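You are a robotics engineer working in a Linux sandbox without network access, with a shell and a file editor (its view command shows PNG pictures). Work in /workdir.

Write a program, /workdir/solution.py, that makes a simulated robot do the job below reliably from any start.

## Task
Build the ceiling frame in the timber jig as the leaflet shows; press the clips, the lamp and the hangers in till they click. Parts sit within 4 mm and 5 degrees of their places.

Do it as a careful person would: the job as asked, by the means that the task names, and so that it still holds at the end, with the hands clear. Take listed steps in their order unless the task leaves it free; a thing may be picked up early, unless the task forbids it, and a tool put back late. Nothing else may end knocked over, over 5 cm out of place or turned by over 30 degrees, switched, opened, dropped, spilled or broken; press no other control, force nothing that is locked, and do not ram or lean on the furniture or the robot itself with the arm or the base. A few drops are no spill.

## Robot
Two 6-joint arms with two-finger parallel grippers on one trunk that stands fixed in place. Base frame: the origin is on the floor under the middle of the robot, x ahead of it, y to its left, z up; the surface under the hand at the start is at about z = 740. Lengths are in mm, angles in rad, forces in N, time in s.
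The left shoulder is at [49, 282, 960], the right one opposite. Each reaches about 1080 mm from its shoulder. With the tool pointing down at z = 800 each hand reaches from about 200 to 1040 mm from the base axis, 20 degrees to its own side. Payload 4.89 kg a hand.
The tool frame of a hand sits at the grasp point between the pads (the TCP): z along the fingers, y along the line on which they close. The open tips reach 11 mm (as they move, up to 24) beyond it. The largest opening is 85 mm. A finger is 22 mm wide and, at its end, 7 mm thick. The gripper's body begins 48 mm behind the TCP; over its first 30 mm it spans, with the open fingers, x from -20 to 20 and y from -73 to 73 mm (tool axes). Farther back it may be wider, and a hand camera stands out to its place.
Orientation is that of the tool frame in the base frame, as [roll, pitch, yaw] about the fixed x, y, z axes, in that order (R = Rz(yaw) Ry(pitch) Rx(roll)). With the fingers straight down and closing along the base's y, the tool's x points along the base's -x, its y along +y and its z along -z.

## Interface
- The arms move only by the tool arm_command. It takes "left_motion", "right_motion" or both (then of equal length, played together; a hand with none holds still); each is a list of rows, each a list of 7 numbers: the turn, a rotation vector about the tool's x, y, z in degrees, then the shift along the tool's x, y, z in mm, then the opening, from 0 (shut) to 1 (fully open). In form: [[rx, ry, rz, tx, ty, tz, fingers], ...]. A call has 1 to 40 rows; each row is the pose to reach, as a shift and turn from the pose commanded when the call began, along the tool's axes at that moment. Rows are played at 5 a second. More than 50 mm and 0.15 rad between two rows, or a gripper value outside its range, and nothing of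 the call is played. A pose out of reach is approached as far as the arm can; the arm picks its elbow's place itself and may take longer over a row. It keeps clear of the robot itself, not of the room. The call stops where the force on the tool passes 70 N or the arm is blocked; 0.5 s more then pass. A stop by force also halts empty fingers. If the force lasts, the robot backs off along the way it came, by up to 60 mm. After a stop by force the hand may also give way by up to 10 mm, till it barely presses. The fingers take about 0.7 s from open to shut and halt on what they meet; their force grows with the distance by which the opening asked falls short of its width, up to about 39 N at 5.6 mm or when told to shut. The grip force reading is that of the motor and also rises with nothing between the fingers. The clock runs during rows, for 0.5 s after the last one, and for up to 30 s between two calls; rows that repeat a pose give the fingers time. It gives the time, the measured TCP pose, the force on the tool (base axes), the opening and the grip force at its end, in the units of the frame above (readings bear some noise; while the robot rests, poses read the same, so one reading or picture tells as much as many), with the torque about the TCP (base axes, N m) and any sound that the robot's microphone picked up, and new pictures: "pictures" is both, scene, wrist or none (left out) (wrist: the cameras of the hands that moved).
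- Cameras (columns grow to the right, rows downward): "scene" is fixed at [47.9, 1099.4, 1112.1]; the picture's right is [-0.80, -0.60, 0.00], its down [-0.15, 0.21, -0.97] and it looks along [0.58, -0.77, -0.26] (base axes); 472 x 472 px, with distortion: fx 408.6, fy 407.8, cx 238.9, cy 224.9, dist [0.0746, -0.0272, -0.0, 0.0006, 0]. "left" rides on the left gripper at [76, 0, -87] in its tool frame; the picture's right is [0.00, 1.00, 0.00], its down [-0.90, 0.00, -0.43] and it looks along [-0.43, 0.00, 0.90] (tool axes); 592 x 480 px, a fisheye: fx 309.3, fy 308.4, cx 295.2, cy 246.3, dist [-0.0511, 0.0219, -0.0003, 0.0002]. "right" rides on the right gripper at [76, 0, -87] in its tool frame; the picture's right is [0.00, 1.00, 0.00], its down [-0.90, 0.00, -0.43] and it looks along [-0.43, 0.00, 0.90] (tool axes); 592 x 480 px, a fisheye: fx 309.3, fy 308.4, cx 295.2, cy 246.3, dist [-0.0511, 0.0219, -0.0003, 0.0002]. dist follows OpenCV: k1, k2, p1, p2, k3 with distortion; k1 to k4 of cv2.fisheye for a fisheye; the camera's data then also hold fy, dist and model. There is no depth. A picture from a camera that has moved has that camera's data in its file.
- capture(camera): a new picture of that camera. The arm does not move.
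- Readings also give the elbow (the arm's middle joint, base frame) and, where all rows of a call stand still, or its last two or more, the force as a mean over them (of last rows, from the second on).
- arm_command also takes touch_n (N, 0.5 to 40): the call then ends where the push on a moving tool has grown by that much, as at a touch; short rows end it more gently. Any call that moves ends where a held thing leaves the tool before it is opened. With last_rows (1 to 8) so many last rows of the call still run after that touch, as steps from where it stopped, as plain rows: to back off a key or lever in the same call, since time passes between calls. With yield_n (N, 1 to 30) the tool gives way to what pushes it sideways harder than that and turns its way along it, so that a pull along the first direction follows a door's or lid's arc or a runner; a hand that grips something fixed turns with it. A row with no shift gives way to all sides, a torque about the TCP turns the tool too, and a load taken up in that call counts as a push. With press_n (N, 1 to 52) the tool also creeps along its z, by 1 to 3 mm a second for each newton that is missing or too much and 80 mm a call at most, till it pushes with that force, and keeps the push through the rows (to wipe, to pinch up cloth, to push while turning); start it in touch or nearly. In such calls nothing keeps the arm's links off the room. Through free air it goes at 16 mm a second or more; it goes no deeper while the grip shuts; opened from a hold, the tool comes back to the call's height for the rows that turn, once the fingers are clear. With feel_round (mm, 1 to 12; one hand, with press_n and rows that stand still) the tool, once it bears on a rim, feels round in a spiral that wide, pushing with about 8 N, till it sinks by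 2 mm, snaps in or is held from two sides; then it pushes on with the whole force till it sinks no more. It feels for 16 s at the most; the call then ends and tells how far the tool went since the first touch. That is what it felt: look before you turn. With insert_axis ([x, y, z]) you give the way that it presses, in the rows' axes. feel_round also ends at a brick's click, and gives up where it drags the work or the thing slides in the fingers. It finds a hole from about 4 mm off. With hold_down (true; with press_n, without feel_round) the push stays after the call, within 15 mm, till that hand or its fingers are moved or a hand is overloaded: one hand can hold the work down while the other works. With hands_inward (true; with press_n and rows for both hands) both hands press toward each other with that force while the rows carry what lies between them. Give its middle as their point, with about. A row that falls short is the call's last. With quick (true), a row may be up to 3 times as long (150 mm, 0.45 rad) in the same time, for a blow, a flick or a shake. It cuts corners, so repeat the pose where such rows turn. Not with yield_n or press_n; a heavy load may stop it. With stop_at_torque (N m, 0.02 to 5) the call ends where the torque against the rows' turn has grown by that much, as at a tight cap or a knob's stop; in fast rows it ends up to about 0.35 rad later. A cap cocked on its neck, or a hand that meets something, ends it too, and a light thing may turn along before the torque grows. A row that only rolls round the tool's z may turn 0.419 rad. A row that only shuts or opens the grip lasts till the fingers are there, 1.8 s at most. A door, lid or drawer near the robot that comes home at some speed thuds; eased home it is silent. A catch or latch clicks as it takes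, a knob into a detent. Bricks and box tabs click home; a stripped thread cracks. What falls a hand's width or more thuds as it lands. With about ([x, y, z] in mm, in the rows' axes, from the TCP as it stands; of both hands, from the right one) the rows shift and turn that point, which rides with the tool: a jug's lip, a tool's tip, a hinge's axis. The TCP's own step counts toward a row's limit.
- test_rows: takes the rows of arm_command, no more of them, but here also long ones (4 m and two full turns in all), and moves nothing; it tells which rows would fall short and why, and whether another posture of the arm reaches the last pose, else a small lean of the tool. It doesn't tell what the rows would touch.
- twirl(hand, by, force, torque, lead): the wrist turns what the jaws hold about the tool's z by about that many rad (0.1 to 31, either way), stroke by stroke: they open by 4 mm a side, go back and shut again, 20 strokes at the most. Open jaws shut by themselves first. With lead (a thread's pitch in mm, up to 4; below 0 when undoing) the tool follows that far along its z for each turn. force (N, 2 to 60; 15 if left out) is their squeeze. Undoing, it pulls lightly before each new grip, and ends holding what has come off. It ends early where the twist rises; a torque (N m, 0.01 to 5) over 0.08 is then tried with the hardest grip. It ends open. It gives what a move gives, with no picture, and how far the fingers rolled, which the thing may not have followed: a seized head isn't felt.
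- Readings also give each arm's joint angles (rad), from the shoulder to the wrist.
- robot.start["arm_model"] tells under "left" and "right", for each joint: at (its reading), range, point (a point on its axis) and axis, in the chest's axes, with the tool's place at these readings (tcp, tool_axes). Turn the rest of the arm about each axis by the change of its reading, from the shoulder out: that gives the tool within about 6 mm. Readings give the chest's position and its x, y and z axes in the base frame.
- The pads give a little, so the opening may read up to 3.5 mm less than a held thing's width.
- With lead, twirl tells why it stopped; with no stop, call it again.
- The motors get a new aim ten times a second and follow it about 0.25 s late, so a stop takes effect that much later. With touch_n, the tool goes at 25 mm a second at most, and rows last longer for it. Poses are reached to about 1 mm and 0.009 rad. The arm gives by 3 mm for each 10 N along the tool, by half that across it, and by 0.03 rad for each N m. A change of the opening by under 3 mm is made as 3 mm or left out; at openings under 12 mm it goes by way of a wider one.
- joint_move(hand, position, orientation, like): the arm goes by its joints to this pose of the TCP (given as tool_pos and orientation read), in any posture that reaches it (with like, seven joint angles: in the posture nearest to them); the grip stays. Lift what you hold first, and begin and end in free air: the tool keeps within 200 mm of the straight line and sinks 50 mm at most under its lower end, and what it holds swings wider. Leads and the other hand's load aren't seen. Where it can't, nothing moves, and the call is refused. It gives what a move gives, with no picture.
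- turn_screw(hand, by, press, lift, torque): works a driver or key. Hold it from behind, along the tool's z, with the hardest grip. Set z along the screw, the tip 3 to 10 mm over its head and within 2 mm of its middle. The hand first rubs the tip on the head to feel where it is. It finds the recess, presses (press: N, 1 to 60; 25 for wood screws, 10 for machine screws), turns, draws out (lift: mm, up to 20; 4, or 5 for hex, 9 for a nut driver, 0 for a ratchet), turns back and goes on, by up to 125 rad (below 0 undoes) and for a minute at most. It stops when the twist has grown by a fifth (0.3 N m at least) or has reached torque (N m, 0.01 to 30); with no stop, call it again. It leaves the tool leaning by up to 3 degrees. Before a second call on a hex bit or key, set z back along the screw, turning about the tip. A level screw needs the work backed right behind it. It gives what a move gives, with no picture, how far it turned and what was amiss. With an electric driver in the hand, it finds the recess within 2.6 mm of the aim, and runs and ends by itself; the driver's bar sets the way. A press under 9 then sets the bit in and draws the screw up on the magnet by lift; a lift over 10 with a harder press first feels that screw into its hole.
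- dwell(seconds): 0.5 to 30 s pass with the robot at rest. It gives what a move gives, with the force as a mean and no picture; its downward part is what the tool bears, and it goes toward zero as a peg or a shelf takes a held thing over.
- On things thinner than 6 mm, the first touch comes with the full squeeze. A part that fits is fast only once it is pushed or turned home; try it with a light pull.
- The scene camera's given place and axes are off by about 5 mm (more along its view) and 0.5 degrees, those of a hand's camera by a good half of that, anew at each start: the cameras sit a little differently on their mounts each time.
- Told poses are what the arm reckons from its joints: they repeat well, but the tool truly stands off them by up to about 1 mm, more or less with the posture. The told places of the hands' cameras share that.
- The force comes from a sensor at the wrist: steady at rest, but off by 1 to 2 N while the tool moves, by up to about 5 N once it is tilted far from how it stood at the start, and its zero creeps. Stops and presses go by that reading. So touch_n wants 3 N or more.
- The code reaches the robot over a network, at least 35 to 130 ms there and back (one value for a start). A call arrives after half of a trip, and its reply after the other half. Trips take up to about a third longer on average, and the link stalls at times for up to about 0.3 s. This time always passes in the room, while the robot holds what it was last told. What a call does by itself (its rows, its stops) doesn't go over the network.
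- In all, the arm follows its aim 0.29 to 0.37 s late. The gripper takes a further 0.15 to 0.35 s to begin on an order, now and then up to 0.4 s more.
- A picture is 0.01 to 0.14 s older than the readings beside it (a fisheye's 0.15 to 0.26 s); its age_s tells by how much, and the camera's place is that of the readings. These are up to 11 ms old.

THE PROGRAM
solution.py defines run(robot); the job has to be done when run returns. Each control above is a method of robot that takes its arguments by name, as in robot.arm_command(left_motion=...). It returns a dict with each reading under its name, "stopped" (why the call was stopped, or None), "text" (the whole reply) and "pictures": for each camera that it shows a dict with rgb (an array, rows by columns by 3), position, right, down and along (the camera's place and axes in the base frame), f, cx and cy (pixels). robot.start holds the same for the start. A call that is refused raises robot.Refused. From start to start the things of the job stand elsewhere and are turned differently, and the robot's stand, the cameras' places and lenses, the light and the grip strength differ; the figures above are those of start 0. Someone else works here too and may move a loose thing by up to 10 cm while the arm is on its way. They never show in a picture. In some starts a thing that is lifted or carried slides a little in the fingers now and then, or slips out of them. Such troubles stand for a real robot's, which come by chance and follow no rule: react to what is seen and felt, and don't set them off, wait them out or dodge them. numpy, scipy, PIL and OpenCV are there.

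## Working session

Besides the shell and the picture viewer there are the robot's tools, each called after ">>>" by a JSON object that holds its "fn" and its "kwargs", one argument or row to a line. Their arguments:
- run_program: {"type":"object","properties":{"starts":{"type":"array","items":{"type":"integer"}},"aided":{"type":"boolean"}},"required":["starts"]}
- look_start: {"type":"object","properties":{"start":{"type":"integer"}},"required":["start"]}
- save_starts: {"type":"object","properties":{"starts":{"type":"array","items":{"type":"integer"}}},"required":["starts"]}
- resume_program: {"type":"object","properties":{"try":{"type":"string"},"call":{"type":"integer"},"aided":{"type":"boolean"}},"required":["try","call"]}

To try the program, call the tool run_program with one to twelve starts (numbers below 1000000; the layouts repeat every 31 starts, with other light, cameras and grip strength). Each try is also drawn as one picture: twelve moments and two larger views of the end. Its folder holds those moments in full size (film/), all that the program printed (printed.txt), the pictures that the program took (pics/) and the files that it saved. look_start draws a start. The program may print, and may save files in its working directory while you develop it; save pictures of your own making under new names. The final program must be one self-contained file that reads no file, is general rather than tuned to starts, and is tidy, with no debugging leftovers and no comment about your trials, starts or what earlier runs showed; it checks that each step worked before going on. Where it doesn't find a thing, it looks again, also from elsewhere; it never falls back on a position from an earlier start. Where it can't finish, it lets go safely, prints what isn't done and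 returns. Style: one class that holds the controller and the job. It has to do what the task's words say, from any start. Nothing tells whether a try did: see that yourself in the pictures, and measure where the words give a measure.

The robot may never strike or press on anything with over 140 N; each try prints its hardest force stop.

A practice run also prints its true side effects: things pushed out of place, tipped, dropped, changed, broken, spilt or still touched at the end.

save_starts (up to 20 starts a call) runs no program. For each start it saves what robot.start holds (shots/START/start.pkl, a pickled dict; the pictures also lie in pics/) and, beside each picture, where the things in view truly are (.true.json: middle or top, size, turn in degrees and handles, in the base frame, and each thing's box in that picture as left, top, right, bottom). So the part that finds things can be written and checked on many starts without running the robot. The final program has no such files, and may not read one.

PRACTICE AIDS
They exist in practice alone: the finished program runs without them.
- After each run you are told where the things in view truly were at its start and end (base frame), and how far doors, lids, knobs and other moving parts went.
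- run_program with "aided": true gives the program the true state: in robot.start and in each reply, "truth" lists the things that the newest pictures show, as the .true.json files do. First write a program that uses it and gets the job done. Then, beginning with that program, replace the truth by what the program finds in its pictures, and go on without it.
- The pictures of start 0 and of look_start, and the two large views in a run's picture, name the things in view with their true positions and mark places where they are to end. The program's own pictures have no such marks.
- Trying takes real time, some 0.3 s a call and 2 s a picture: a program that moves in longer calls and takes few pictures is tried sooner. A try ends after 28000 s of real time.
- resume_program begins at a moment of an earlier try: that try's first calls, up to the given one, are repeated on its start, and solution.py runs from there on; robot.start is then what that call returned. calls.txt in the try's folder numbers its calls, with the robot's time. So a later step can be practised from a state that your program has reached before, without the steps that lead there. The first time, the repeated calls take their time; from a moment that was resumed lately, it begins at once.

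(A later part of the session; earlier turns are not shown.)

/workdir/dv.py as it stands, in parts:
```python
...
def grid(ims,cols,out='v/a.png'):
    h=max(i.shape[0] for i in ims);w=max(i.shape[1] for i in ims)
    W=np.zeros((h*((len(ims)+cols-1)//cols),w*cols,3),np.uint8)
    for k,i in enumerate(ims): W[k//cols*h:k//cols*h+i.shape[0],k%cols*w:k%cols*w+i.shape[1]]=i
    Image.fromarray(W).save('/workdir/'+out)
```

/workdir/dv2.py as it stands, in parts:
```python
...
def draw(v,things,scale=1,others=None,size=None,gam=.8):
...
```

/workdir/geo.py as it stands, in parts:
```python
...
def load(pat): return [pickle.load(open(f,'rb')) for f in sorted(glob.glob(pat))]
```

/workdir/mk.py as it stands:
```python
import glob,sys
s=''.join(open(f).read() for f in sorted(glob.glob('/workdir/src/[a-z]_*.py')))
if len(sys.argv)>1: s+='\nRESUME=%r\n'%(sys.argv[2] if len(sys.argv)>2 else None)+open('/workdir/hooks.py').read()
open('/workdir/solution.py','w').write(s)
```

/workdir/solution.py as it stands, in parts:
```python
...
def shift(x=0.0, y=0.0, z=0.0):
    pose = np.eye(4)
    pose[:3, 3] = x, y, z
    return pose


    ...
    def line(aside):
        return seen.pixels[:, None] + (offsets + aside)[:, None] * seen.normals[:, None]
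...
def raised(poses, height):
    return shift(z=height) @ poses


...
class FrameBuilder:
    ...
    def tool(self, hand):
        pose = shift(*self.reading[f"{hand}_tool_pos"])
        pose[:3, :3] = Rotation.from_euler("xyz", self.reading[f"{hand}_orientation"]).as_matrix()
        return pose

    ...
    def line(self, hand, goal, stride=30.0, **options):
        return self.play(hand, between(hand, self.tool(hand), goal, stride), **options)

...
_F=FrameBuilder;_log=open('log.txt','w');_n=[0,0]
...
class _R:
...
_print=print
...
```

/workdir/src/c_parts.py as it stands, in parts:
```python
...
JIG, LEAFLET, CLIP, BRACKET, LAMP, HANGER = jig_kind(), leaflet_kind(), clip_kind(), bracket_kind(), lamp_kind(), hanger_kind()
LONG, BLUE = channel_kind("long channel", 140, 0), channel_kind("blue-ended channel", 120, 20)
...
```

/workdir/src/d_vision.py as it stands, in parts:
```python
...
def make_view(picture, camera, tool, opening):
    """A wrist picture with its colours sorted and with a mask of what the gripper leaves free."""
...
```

View /workdir/runs/008_start12/film.png

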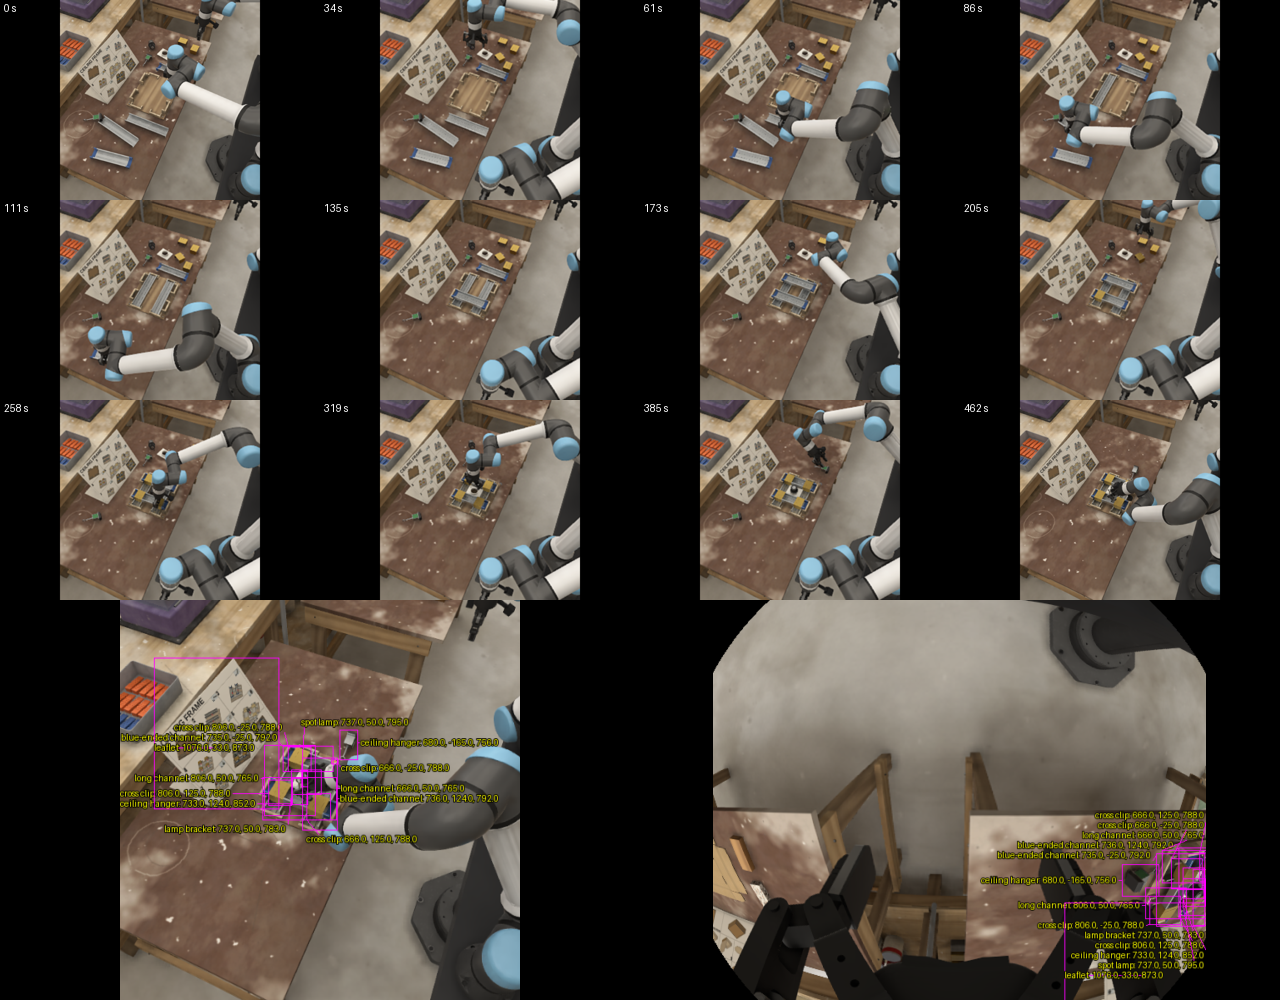

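```bash
cd /workdir; tail -8 runs/008_start12/log.txt | cut -c1-200; grep -E "\* |snap" runs/008_start12/log.txt | cut -c1-120 | sed -n 9,26p; cat >> dv2.py <<'E'
KINDS={k.name:k for k in (JIG,LEAFLET,LONG,BLUE,CLIP,BRACKET,LAMP,HANGER)}
def things_of(st): return [Record(kind=KINDS[n],pose=p,place=pl) for n,p,pl in st['things']]
def rv(run,k,cams=None):
    d=pickle.load(open(glob.glob(f'/workdir/runs/{run}*')[0]+f'/v{k:03d}.pkl','rb'));p=d['pic'];p['rgb']=cv2.imdecode(p['rgb'],1)
    v=make_view(p,(cams or d['state']['cams'])[d['hand']],d['tool'],d['w']);v.rgb=p['rgb'];v.state=d['state'];v.things=things_of(d['state']);v.hand=d['hand'];v.w=d['w']
    v.held=d['state']['held'] and v.things[d['state']['held'][0]]
    return v
E
cat > sh.py <<'E'
from dv2 import *
run=sys.argv[1];ims=[]
for k in sys.argv[3:]:
    v=rv(run,int(k.rstrip('n')));im=draw(v,[] if k[-1]=='n' else [t for t in v.things if t.kind is not LEAFLET],float(sys.argv[2]),gam=.7);cv2.putText(im,k,(5,25),0,.8,(255,255,0),2);ims.append(im)
grid(ims,min(len(ims),3 if float(sys.argv[2])<1.2 else 2))
E
grep pic runs/008_start12/log.txt | tail -3; python sh.py 008 1.5 51 52 51n 52n
```

```text
  #219 t459 l 1  [719.2 123.7 837.8] F [-1.6  1.1  0.7] w 41.9  
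  #220 t460 l 2  [719.2 124.9 881. ] F [-1.6  0.9 -0.7] w 41.9  
  #221 t461 l 2  [719.2 124.9 881.3] F [-1.7  0.5  0. ] w 41.9  
  #222 pic 47
     fit ceilin [-1.   0.3  1.3 -0.9  2.   0.1] e0.49 c0.53 sh0.97
   * seated [-3.1 -0.7  1.3 -0.9  2.   0.1] 0.51
== ceiling hanger [  0. -75.] None
!! not done: ceiling hanger
   * touch [-0.3  0.3  3.4]
  #90 t190 l 12 {'touch_n': 35} [808.  124.8 799.3] F [-7.6  1.9 23.4] w 66.3  {'heard': 'snap'}
   * press [ 0.4  0.2 -2.1]
   * seated [ 0.8 -1.9  2.2 -1.8 -0.6 -0.1] 0.81
   * touch [ 0.  -0.2  7.1]
  #106 t226 r 15 {'touch_n': 35} [807.6 -24.9 800.7] F [-7.9 -4.  22.5] w 66.3  {'heard': 'snap'}
   * press [-0.1 -0.  -0.9]
   * seated [-0.6  2.1  1.1  1.2  0.8  0.4] 0.84
   * touch [0.2 0.1 6.9]
  #121 t258 r 14 {'touch_n': 35} [667.1 124.5 801.6] F [-5.4 -5.1 23.6] w 66.3  {'heard': 'snap'}
   * press [ 0.2  0.2 -1.4]
   * seated [-0.7 -0.9  1.3 -0.3 -0.  -0.5] 0.85
   * touch [-0.3  0.   3.2]
  #136 t288 r 12 {'touch_n': 35} [668.2 -25.3 798.4] F [-5.3 -3.9 23.4] w 66.3  {'heard': 'snap'}
   * press [ 0.7 -0.4 -3.1]
   * seated [ 0.3  1.   1.2  0.7 -0.2 -0.2] 0.87
   * touch [0.3 0.1 0.2]
   * seated [-0.1 -1.1  0.9 -0.  -0.3 -0. ] 0.58
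  #209 pic 45
  #215 pic 46
  #222 pic 47Traceback (most recent call last):
  File "/workdir/sh.py", line 4, in <module>
    v=rv(run,int(k.rstrip('n')));im=draw(v,[] if k[-1]=='n' else [t for t in v.things if t.kind is not LEAFLET],float(sys.argv[2]),gam=.7);cv2.putText(im,k,(5,25),0,.8,(255,255,0),2);ims.append(im)
  File "/workdir/dv2.py", line 31, in rv
    d=pickle.load(open(glob.glob(f'/workdir/runs/{run}*')[0]+f'/v{k:03d}.pkl','rb'));p=d['pic'];p['rgb']=cv2.imdecode(p['rgb'],1)
                  ~~~~^^^^^^^^^^^^^^^^^^^^^^^^^^^^^^^^^^^^^^^^^^^^^^^^^^^^^^^^^^^^^
FileNotFoundError: [Errno 2] No such file or directory: '/workdir/runs/008_start12/v051.pkl'
```

```bash
cd /workdir; python sh.py 008 1.4 46 47 46n 47n && echo ok
```

```text
ok
```

View /workdir/v/a.png

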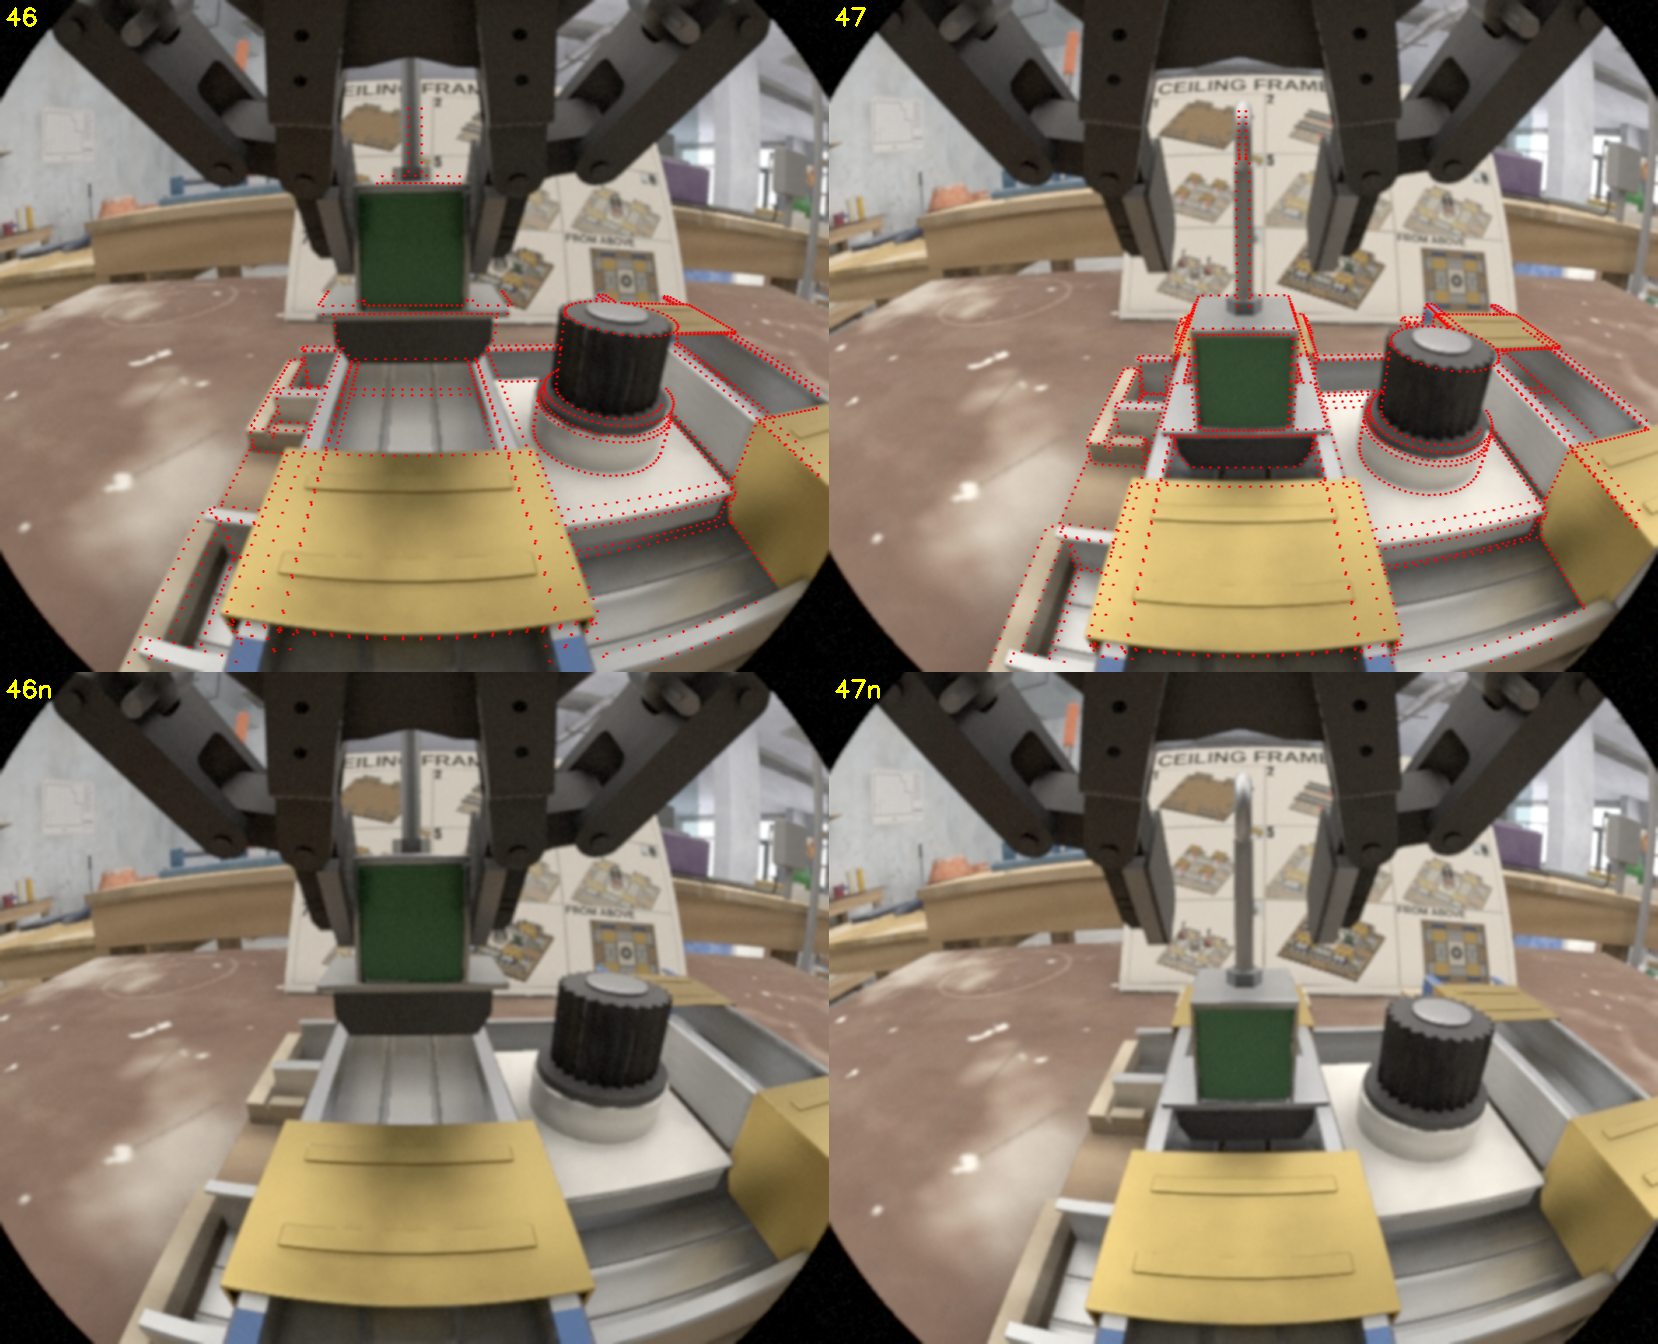

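```bash
cd /workdir; sed -n '216,220p' runs/008_start12/calls.txt | cut -c1-100; python mk.py dev; cat >> solution.py <<'E'
def run(robot):
    robot.start.setdefault('pictures',{})
    r=_R(robot);b=_F.__new__(_F);r.b=b;b.robot=r;b.reading=robot.start;b.held=None;b.jaws=dict(left=0,right=85);h='left'
    T=b.tool(h)
    b.line(h,raised(T,-12),1.5,touch_n=40);_print('hard',b.reading['left_ft_force'],b.reading.get('heard'))
    for dx in (0.7,1.4,2.1,2.8,3.5):
        U=shift(dx,0.5,0)@T
        b.line(h,raised(U,14),3);b.line(h,raised(U,14),3);b.line(h,raised(U,-1),2,touch_n=4);_print(dx,'touch',b.tool(h)[:3,3],b.reading.get('heard'))
        b.line(h,raised(U,-12),1.5,touch_n=35);_print('press',b.tool(h)[:3,3],b.reading['left_ft_force'],b.reading.get('heard'))
        if b.reading.get('heard'): break
E
```

```text
216 451.3 s arm_command
217 454.1 s arm_command
218 456.7 s arm_command
219 458.9 s arm_command
220 460.2 s arm_command
```

>>> {"fn": "resume_program", "kwargs": {
  "try": "008_start12",
  "call": 218
}}

```text
start 12: the program ran to its end; ended at 502 s after 21 calls; force stops 0; side effects: cf hanger0 is still touched; picture: runs/009_start12/film.png
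truly, at the start (base frame, mm): long channel middle [683.0, 285.0, 753.0], turned 1.0 degrees; blue-ended channel middle [779.0, 556.0, 753.0], turned 9.0 degrees; long channel middle [828.0, 393.0, 753.0], turned -11.0 degrees; blue-ended channel middle [697.0, -181.0, 753.0], turned -3.0 degrees; lamp bracket middle [817.0, -324.0, 753.0], turned -103.0 degrees; cross clip middle [607.0, -265.0, 760.0], turned -90.0 degrees; cross clip middle [618.0, -452.0, 760.0], turned 88.0 degrees; ceiling hanger middle [1019.0, 387.0, 756.0], turned -11.0 degrees; cross clip middle [694.0, -323.0, 760.0], turned -35.0 degrees; cross clip middle [732.0, -491.0, 760.0], turned 178.0 degrees; ceiling hanger middle [917.0, -197.0, 756.0], turned -100.0 degrees; spot lamp middle [949.0, -359.0, 767.0], turned -53.0 degrees
truly, at the end (base frame, mm): long channel middle [806.0, 50.0, 765.0], turned 90.0 degrees; blue-ended channel middle [736.0, 124.0, 792.0], turned 0.0 degrees; long channel middle [666.0, 50.0, 765.0], turned -90.0 degrees; blue-ended channel middle [735.0, -25.0, 792.0], turned 0.0 degrees; lamp bracket middle [737.0, 50.0, 783.0], turned -90.0 degrees; cross clip middle [806.0, 125.0, 788.0], turned -90.0 degrees; cross clip middle [666.0, -25.0, 788.0], turned 90.0 degrees; ceiling hanger middle [736.0, 124.0, 853.0], turned -180.0 degrees; cross clip middle [666.0, 125.0, 788.0], turned -91.0 degrees; cross clip middle [806.0, -25.0, 788.0], turned -90.0 degrees; ceiling hanger middle [680.0, -165.0, 756.0], turned -179.0 degrees; spot lamp middle [737.0, 50.0, 795.0], turned 180.0 degrees; leaflet middle [1076.0, 33.0, 873.0], turned -94.0 degrees
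hard [-0.7, 1.4, 36.4] None
0.7 touch [720.5 124.7 836.1] None
press [720.3 123.9 833.8] [-2.9, 1.8, 13.8] None
1.4 touch [720.6 123.9 836.8] None
press [720.7 123.8 833.8] [-1.7, 0.2, 15.5] None
2.1 touch [722.2 124.8 836.4] None
press [721.  124.2 833.9] [0.3, 2.2, 13.4] None
2.8 touch [722.1 125.  837. ] None
press [721.9 123.8 833.7] [-2.1, 1.7, 13.7] None
3.5 touch [722.9 124.  837.7] None
press [722.3 123.7 833.9] [-3.3, 1.6, 15.5] None
```

```bash
cd /workdir && ls && wc -l src/*.py hooks.py mk.py dv2.py sh.py && cat src/a_geom.py src/b_arm.py src/c_parts.py
```

```text
__pycache__
b_arm_dev.py
base.py
cal0.pkl
crop.py
dims.pkl
dims.py
dv.py
dv2.py
exp.py
geo.py
hooks.py
mk.py
mont.py
o1
o2
old_geom.py
pics
runs
sh.py
shots
solution.py
src
start0
summ.py
summ.txt
t1.py
t10.py
t11.py
t12.py
t13.py
t14.py
t2.py
t3.py
t4.py
t5.py
t6.py
t7.py
t8.py
t9.py
v
  126 src/a_geom.py
   51 src/b_arm.py
  139 src/c_parts.py
  360 src/d_vision.py
  196 src/e_plan.py
  258 src/f_job.py
   53 hooks.py
    4 mk.py
   34 dv2.py
    5 sh.py
 1226 total
import functools
import itertools
from types import SimpleNamespace as Record

import cv2
import numpy as np
from scipy import ndimage
from scipy.spatial import ConvexHull, cKDTree
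from scipy.spatial.transform import Rotation

UP = np.array([0.0, 0.0, 1.0])


# ---------------------------------------------------------------- poses (4 x 4 matrices, mm and degrees)

def shift(x=0.0, y=0.0, z=0.0):
    pose = np.eye(4)
    pose[:3, 3] = x, y, z
    return pose


def turn(axis, degrees):
    pose = np.eye(4)
    i, j = {"x": (1, 2), "y": (2, 0), "z": (0, 1)}[axis]
    c, s = np.cos(np.radians(degrees)), np.sin(np.radians(degrees))
    pose[i, i], pose[i, j], pose[j, i], pose[j, j] = c, -s, s, c
    return pose


def nudge(vector):
    """The pose of a shift and a rotation vector, given as six numbers."""
    pose = shift(*vector[:3])
    pose[:3, :3] = Rotation.from_rotvec(np.array(vector[3:], float), degrees=True).as_matrix()
    return pose


def as_nudge(pose):
    return np.r_[pose[:3, 3], Rotation.from_matrix(pose[:3, :3]).as_rotvec(degrees=True)]


def inverse(pose):
    result = np.eye(4)
    result[:3, :3] = pose[:3, :3].T
    result[:3, 3] = -pose[:3, 3] @ pose[:3, :3]
    return result


def apply(pose, points):
    return np.asarray(points, float) @ pose[:3, :3].T + pose[:3, 3]


def unit(vectors):
    return vectors / (np.linalg.norm(vectors, axis=-1, keepdims=True) + 1e-12)


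def apart(a, b):
    """Distance and angle between two poses."""
    step = as_nudge(inverse(a) @ b)
    return np.linalg.norm(step[:3]), np.linalg.norm(step[3:])


# ---------------------------------------------------------------- shapes made of convex pieces

def box(xs, ys, zs):
    return np.array(list(itertools.product(xs, ys, zs)), float)


def prism(axis, span, outline):
    """A convex outline drawn out along x, y or z."""
    return np.array([np.insert(np.array(p, float), "xyz".index(axis), s) for p in outline for s in span])


def barrel(rings, sides=20):
    """A body of revolution about z through (radius, height) rings."""
    angles = np.arange(sides) * 2 * np.pi / sides
    return np.array([(r * np.cos(a), r * np.sin(a), z) for r, z in rings for a in angles])


def hoop(inner, outer, zs, sides=20):
    """The convex segments of a ring about z."""
    angles = np.arange(sides + 1) * 2 * np.pi / sides
    return [np.array([(r * np.cos(a), r * np.sin(a), z) for r in (inner, outer) for a in angles[k:k + 2] for z in zs])
            for k in range(sides)]


def mirrored(corners, axes):
    signs = itertools.product(*[(1, -1) if a in axes else (1,) for a in "xyz"])
    return [corners * s for s in signs]


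def shape(spacing=4.0, **pieces):
    """Face planes and edge samples of convex pieces, which are listed under their colours."""
    planes, colours, firsts, edges, corners = [], [], [], [], []
    for colour, solids in pieces.items():
        for solid in solids:
            hull = ConvexHull(solid)
            faces = np.unique(hull.equations.round(6) + 0.0, axis=0)
            firsts.append(len(planes))
            planes.extend(faces)
            colours.extend([colour] * len(faces))
            corners.append(solid)
            on_face = np.abs(solid @ faces[:, :3].T + faces[:, 3]) < 1e-3
            for i, j in np.argwhere(np.triu(on_face.T.astype(int) @ on_face, 1) >= 2):
                a, b = solid[on_face[:, i] & on_face[:, j]][[0, -1]]
                length = np.linalg.norm(b - a)
                if length > 2.5:
                    count = int(np.ceil(length / spacing))
                    edges.extend(np.r_[a + (b - a) * (k + 0.5) / count, (b - a) / length, faces[i, :3], faces[j, :3]]
                                 for k in range(count))
    edges = np.array(edges)
    return Record(planes=np.array(planes), colours=np.array(colours), firsts=np.array(firsts), pieces=corners,
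                  owners=np.searchsorted(firsts, range(len(planes)), "right") - 1, corners=np.vstack(corners),
                  points=edges[:, :3], along=edges[:, 3:6], sides=(edges[:, 6:9], edges[:, 9:]))


def cast(body, origins, rays):
    """How far each ray runs till it meets the shape (inf if never), and the face that it meets."""
    normals = body.planes[:, :3].astype(np.float32)
    slope = rays.astype(np.float32) @ normals.T
    slope[slope == 0] = 1e-9
    reach = -(np.float32(origins) @ normals.T + np.float32(body.planes[:, 3])) / slope
    entries = np.where(slope < 0, reach, -np.inf)
    enter = np.maximum.reduceat(entries, body.firsts, axis=1)
    leave = np.minimum.reduceat(np.where(slope > 0, reach, np.inf), body.firsts, axis=1)
    depths = np.where((enter < leave) & (enter > 0), enter, np.inf)
    return depths.min(axis=1), np.where(body.owners == depths.argmin(axis=1)[:, None], entries, -np.inf).argmax(axis=1)


# ---------------------------------------------------------------- the arms

HANDS = ("left", "right")
DOWN = turn("y", 180)
MIRROR = np.diag([1.0, -1.0, 1.0, 1.0])
SHOULDER = np.array([60.0, 420.0, 960.0])
UPPER_ARM, FOREARM, SIDE_STEP, WRIST, TOOL = 425.0, 392.0, 134.0, 100.0, 242.0
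JOINT_LOW = np.array([-2.9, -1.55, 0.16, -1.08, 0.35, -2.95])
JOINT_HIGH = np.array([2.9, 1.9, 2.55, 4.7, 2.8, 2.95])
FULL_OPENING = 85.0


def posture(hand, poses):
    """Joint angles, whether they are allowed, and the arm's skeleton for tool poses. The right arm mirrors the left."""
    poses = np.reshape(poses, (-1, 4, 4))
    if hand == "right":
        poses = MIRROR @ poses @ MIRROR
    tool_x, tool_z = poses[:, :3, 0], poses[:, :3, 2]
    wrist = poses[:, :3, 3] - TOOL * tool_z - SHOULDER
    heading = np.arctan2(wrist[:, 1], wrist[:, 0]) + np.arcsin(np.minimum(SIDE_STEP / np.hypot(*wrist[:, :2].T), 1))
    ahead = np.stack([np.cos(heading), np.sin(heading), 0 * heading], axis=1)
    aside = np.cross(UP, ahead)
    pitch = np.arctan2(-(tool_z * ahead).sum(1), -tool_z[:, 2])
    link = np.cos(pitch)[:, None] * ahead - np.sin(pitch)[:, None] * UP
    knuckle = wrist - WRIST * link
    out, up = (knuckle * ahead).sum(1), knuckle[:, 2]
    bend = np.arccos(np.clip((out ** 2 + up ** 2 - UPPER_ARM ** 2 - FOREARM ** 2) / (2 * UPPER_ARM * FOREARM), -1, 1))
    lean = np.arctan2(out, up) - np.arctan2(FOREARM * np.sin(bend), UPPER_ARM + FOREARM * np.cos(bend))
    swing = np.arccos(np.clip(-(tool_z * aside).sum(1), -1, 1))
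    roll = np.arctan2((tool_x * np.cross(tool_z, link)).sum(1), -(tool_x * link).sum(1))
    joints = np.stack([-heading, lean, bend, lean + bend - pitch, swing, roll], axis=1)
    elbow = UPPER_ARM * (np.sin(lean)[:, None] * ahead + np.cos(lean)[:, None] * UP)
    forearm_end = knuckle + 127 * aside
    skeleton = [wrist, (wrist + knuckle) / 2, knuckle, knuckle + 63 * aside, forearm_end]
    skeleton += [forearm_end + (elbow - forearm_end) * s for s in np.linspace(1 / 6, 1, 6)]
    skeleton = (np.stack(skeleton, axis=1) + SHOULDER) * (1, 1 if hand == "left" else -1, 1)
    return joints, ((joints > JOINT_LOW) & (joints < JOINT_HIGH)).all(axis=1), skeleton


def tool_axes(hand, joints):
    """The tool's orientation at these joint angles."""
    heading, lean, bend, wrist, swing, roll = np.degrees(joints)
    pose = (turn("z", -heading) @ turn("y", lean + bend - wrist) @ turn("x", swing - 90) @ DOWN @ turn("z", -roll))
    return pose if hand == "left" else MIRROR @ pose @ MIRROR


def tip_reach(opening):
    """How far the fingertips stand beyond the TCP."""
    return np.sqrt(57.5 ** 2 - (opening / 2 - 5.7) ** 2) - 33.0


# ---------------------------------------------------------------- the gripper and the things of the job

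TABLE = 740.0
BITE = 9.0  # a grasp's point lies this far behind the fingertips
AS_BUILT, UPSIDE_DOWN, ON_SIDE, ON_END = np.eye(4), turn("x", 180), turn("x", 90), turn("y", 90)


def gripper_pieces(opening):
    half, tip = opening / 2, tip_reach(opening)
    finger = [box((-11, 11), (half, half + 7.5), (tip - 37.5, tip)),
              prism("x", (-13.5, 13.5), [(half + 7, tip - 12), (half + 11, tip - 14), (half + 31, tip - 49),
                                         (half + 28, tip - 57), (half + 2, tip - 50), (half + 2, tip - 38)]),
              prism("x", (-19.5, 19.5), [(half + 1, tip - 42), (half + 9, tip - 38), (half + 14, tip - 46),
                                         (20, -83), (6, -77)]),
              prism("x", (-19.5, 19.5), [(half + 32, tip - 51), (half + 17, tip - 51), (25, -95), (71, -95)])]
    return [piece for part in finger for piece in mirrored(part, "y")] + [box((-20, 20), (-30, 30), (-130, -52))]


@functools.cache
def hand_balls(opening):
    """Centres and radii of balls that cover the hand with its camera."""
    pieces = gripper_pieces(opening)
    points = np.vstack([shape(7, black=pieces[:4]).points, shape(16, black=pieces[4:]).points, *pieces])
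    points = np.vstack([points, np.unique((points * (0, 1, 1)).round(1), axis=0)])
    wrist = [(0, 0, z, 43) for z in range(-112, -243, -26)]
    return np.vstack([np.c_[points, np.zeros(len(points))], wrist, [(-48, 0, -110, 26), (48, 0, -115, 24)],
                      [(82, y, -99, 23) for y in (-12, 12)]])


def distances(sort, points):
    """A lower bound of the distance from points in its frame to the bulk of a thing; negative inside."""
    planes = np.float32(sort.bulk.planes)
    heights = np.float32(points) @ planes[:, :3].T + planes[:, 3]
    return np.maximum.reduceat(heights, sort.bulk.firsts, axis=-1).min(axis=-1)


def kind(name, body, bulk, rests, count=1, yaws=(0, 360), berth=0.0, twins=2):
    """A sort of thing. Its rests are the ways in which it can lie on the table, the usual one first."""
    middle = (body.corners.min(axis=0) + body.corners.max(axis=0)) / 2
    rests = [rest @ shift(*-middle) for rest in rests]
    return Record(name=name, body=body, bulk=shape(10, black=bulk), middle=middle, count=count, berth=berth, grasps=[],
                  rests=[shift(z=TABLE - apply(rest, body.corners)[:, 2].min()) @ rest for rest in rests],
                  twins=np.array([turn("z", 360 * k / twins) for k in range(twins)]), yaws=np.arange(*yaws, 7.5),
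                  radius=np.linalg.norm(body.corners - middle, axis=1).max())


def add_grasps(sort, width, headings, points, cost=0.0):
    """Grasps at these points that close along y turned by each heading, from all round that line."""
    hand = hand_balls(round(width + 2))
    for point, heading, tilt in itertools.product(points, headings, range(0, 360, 15)):
        pose = (shift(*point[:3]) @ turn("z", heading) @ turn("y", tilt) @ DOWN @ shift(z=BITE - tip_reach(width)))
        if (distances(sort, apply(pose, hand[:, :3])) - hand[:, 3]).min() > 0.4:
            sort.grasps.append(Record(pose=pose, width=width, cost=cost + point[3]))


def jig_kind():
    wood = [box((-136.2, 136.2), (-156.2, 156.2), (0, 12.3))]
    for across, along, middle, end, top in (("x", "y", 70, 141, 26), ("y", "x", 75, 121, 52.6)):
        def wall(face, back):
            return [(face, 12.3), (face, top - 6), (face + np.sign(back - face) * 3, top), (back, top), (back, 12.3)]
        wood += mirrored(prism(across, (middle - 41, middle + 41), wall(end, end + 12)), "xy")
        for side in (1, -1):
            wood += mirrored(prism(along, (end - 17, end), wall(middle + side * 31, middle + side * 41)), "xy")
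    return kind("jig", shape(5, wood=wood), wood, [AS_BUILT], yaws=(-90, 90))


def leaflet_kind():
    body = shape(12, paper=[prism("x", (-210, 210), [(-96, 0), (-93, 0), (30, 264), (27, 265)])],
                 unseen=[box((-210, 210), (-93, 96), (0, 2)), prism("x", (-120, 120), [(-91, 2), (96, 2), (30, 260)])])
    return kind("leaflet", body, [body.corners], [AS_BUILT], yaws=(-135, -44), berth=8.0)


def channel_kind(name, half, paint):
    def length(*xs):
        return ([box(xs, (-30, 30), (0, 0.8))] + mirrored(box(xs, (29.2, 30), (0.8, 26.2)), "y")
                + mirrored(box(xs, (24.2, 30), (26.2, 27)), "y"))
    ends = length(-half, paint - half) + length(half - paint, half) if paint else []
    sort = kind(name, shape(4.5, steel=length(paint - half, half - paint), blue=ends),
                [box((-half, half), (-30, 30), (0, 27))], [AS_BUILT, UPSIDE_DOWN, ON_SIDE], 2)
    add_grasps(sort, 60, (0, 180), [(x, 0, z, (x / 35) ** 2 + (z - 14) / 8) for x in (-60, -35, -15, 0, 15, 35, 60)
                                    for z in (14, 18)])
    return sort


def clip_kind():
    leg = prism("x", (31.9, 32.7), [(side * y, z) for side in (1, -1) for y, z in ((23, 11.2), (23, 5.5), (18.3, 0))])
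    body = shape(3, yellow=[box((-32.7, 32.7), (-26.8, 26.8), (38.9, 39.7))] + mirrored(leg, "x")
                 + mirrored(box((31.9, 32.7), (-26.8, 26.8), (11.2, 38.9)), "x"))
    sort = kind("cross clip", body, [box((-33.2, 33.2), (-27, 27), (0, 40.5))], [AS_BUILT, UPSIDE_DOWN, ON_SIDE, ON_END], 4)
    add_grasps(sort, 66.4, (90, 270), [(0, 0, 27, 0), (0, 0, 31, 0.4), (0, 15, 27, 2.5), (0, -15, 27, 2.5)])
    return sort


def bracket_kind():
    body = shape(3, white=[box((-40, 40), (-50, 50), (10, 11.5))] + hoop(23.4, 27.6, (11.5, 26), 24)
                 + mirrored(box((-36, 36), (47.5, 49.5), (0, 10)), "y"))
    sort = kind("lamp bracket", body, [box((-40, 40), (-50, 50), (0, 12)), barrel([(27.6, 12), (27.6, 26)], 12)],
                [AS_BUILT, UPSIDE_DOWN])
    add_grasps(sort, 55.4, range(0, 360, 15), [(0, 0, 23.5, 0), (0, 0, 27.5, 1)])
    return sort


def lamp_kind():
    can, flange, fins = [(19.2, 0), (22.6, 3.5), (22.6, 35.5)], [(26.3, 35.5), (26.3, 39.5)], [(21.6, 39.5), (21.6, 69)]
    sort = kind("spot lamp", shape(3, steel=[barrel(can, 24)], black=[barrel(flange, 24), barrel(fins, 24)]),
                [barrel(rings, 12) for rings in (can[::2], flange, fins)],
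                [turn("y", 83), turn("y", 99), AS_BUILT, UPSIDE_DOWN], twins=24)
    add_grasps(sort, 44, range(0, 360, 30), [(0, 0, 56, 0)])
    return sort


def hanger_kind():
    foot = prism("x", (-16, 16), [(side * y, z) for side in (1, -1) for y, z in ((19.2, 0), (23.3, 7), (23.3, 14))])
    plate = box((-16, 16), (-28, 28), (14, 16.5))
    cage = mirrored(box((-16, 16), (14.6, 16.2), (16.5, 50.8)), "y") + [box((-16, 16), (-16.2, 16.2), (50.8, 52.8))]
    ring = apply(shift(z=110.7) @ turn("x", 90), barrel([(9.5, -1), (9.5, 1)], 14))
    body = shape(3, black=[foot], green=[box((-16, 16), (-14.6, 14.6), (16.5, 50.8))],
                 steel=[plate, barrel([(2, 52.8), (2, 101.5)], 14), ring] + cage)
    bulk = [np.vstack([foot, plate]), box((-16, 16), (-16.2, 16.2), (16.5, 53)), box((-4, 4), (-4, 4), (53, 102)),
            box((-10, 10), (-4, 4), (101, 121))]
    sort = kind("ceiling hanger", body, bulk, [ON_END, AS_BUILT, turn("x", 104), turn("x", 72)], 2)
    add_grasps(sort, 32.4, (0, 180), [(0, 0, 35, 0), (4, 0, 35, 0.2), (-4, 0, 35, 0.2), (4, 0, 42, 1), (-4, 0, 42, 1)])
    return sort


JIG, LEAFLET, CLIP, BRACKET, LAMP, HANGER = jig_kind(), leaflet_kind(), clip_kind(), bracket_kind(), lamp_kind(), hanger_kind()
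LONG, BLUE = channel_kind("long channel", 140, 0), channel_kind("blue-ended channel", 120, 20)
ACROSS = turn("z", 90)

# The leaflet's steps: each part's places in the jig, how far it sinks in, and which parts guide it along x and y.
STEPS = [Record(kind=LONG, places=[shift(x, 0, 12.3) @ ACROSS for x in (70, -70)], entry=14, guides=(), clicks=False),
         Record(kind=BLUE, places=[shift(0, y, 39.3) for y in (75, -75)], entry=14, guides=(), clicks=False),
         Record(kind=CLIP, places=[shift(x, y, 27.5) @ ACROSS for x in (70, -70) for y in (75, -75)], entry=39,
                guides=(LONG, BLUE), clicks=True),
         Record(kind=BRACKET, places=[shift(z=29.3) @ ACROSS], entry=39, guides=(LONG, CLIP), clicks=False),
         Record(kind=LAMP, places=[shift(z=19.8)], entry=48, guides=(BRACKET, BRACKET), clicks=True),
         Record(kind=HANGER, places=[shift(0, y, 52.3) for y in (75, -75)], entry=16, guides=(None, BLUE), clicks=True)]
```

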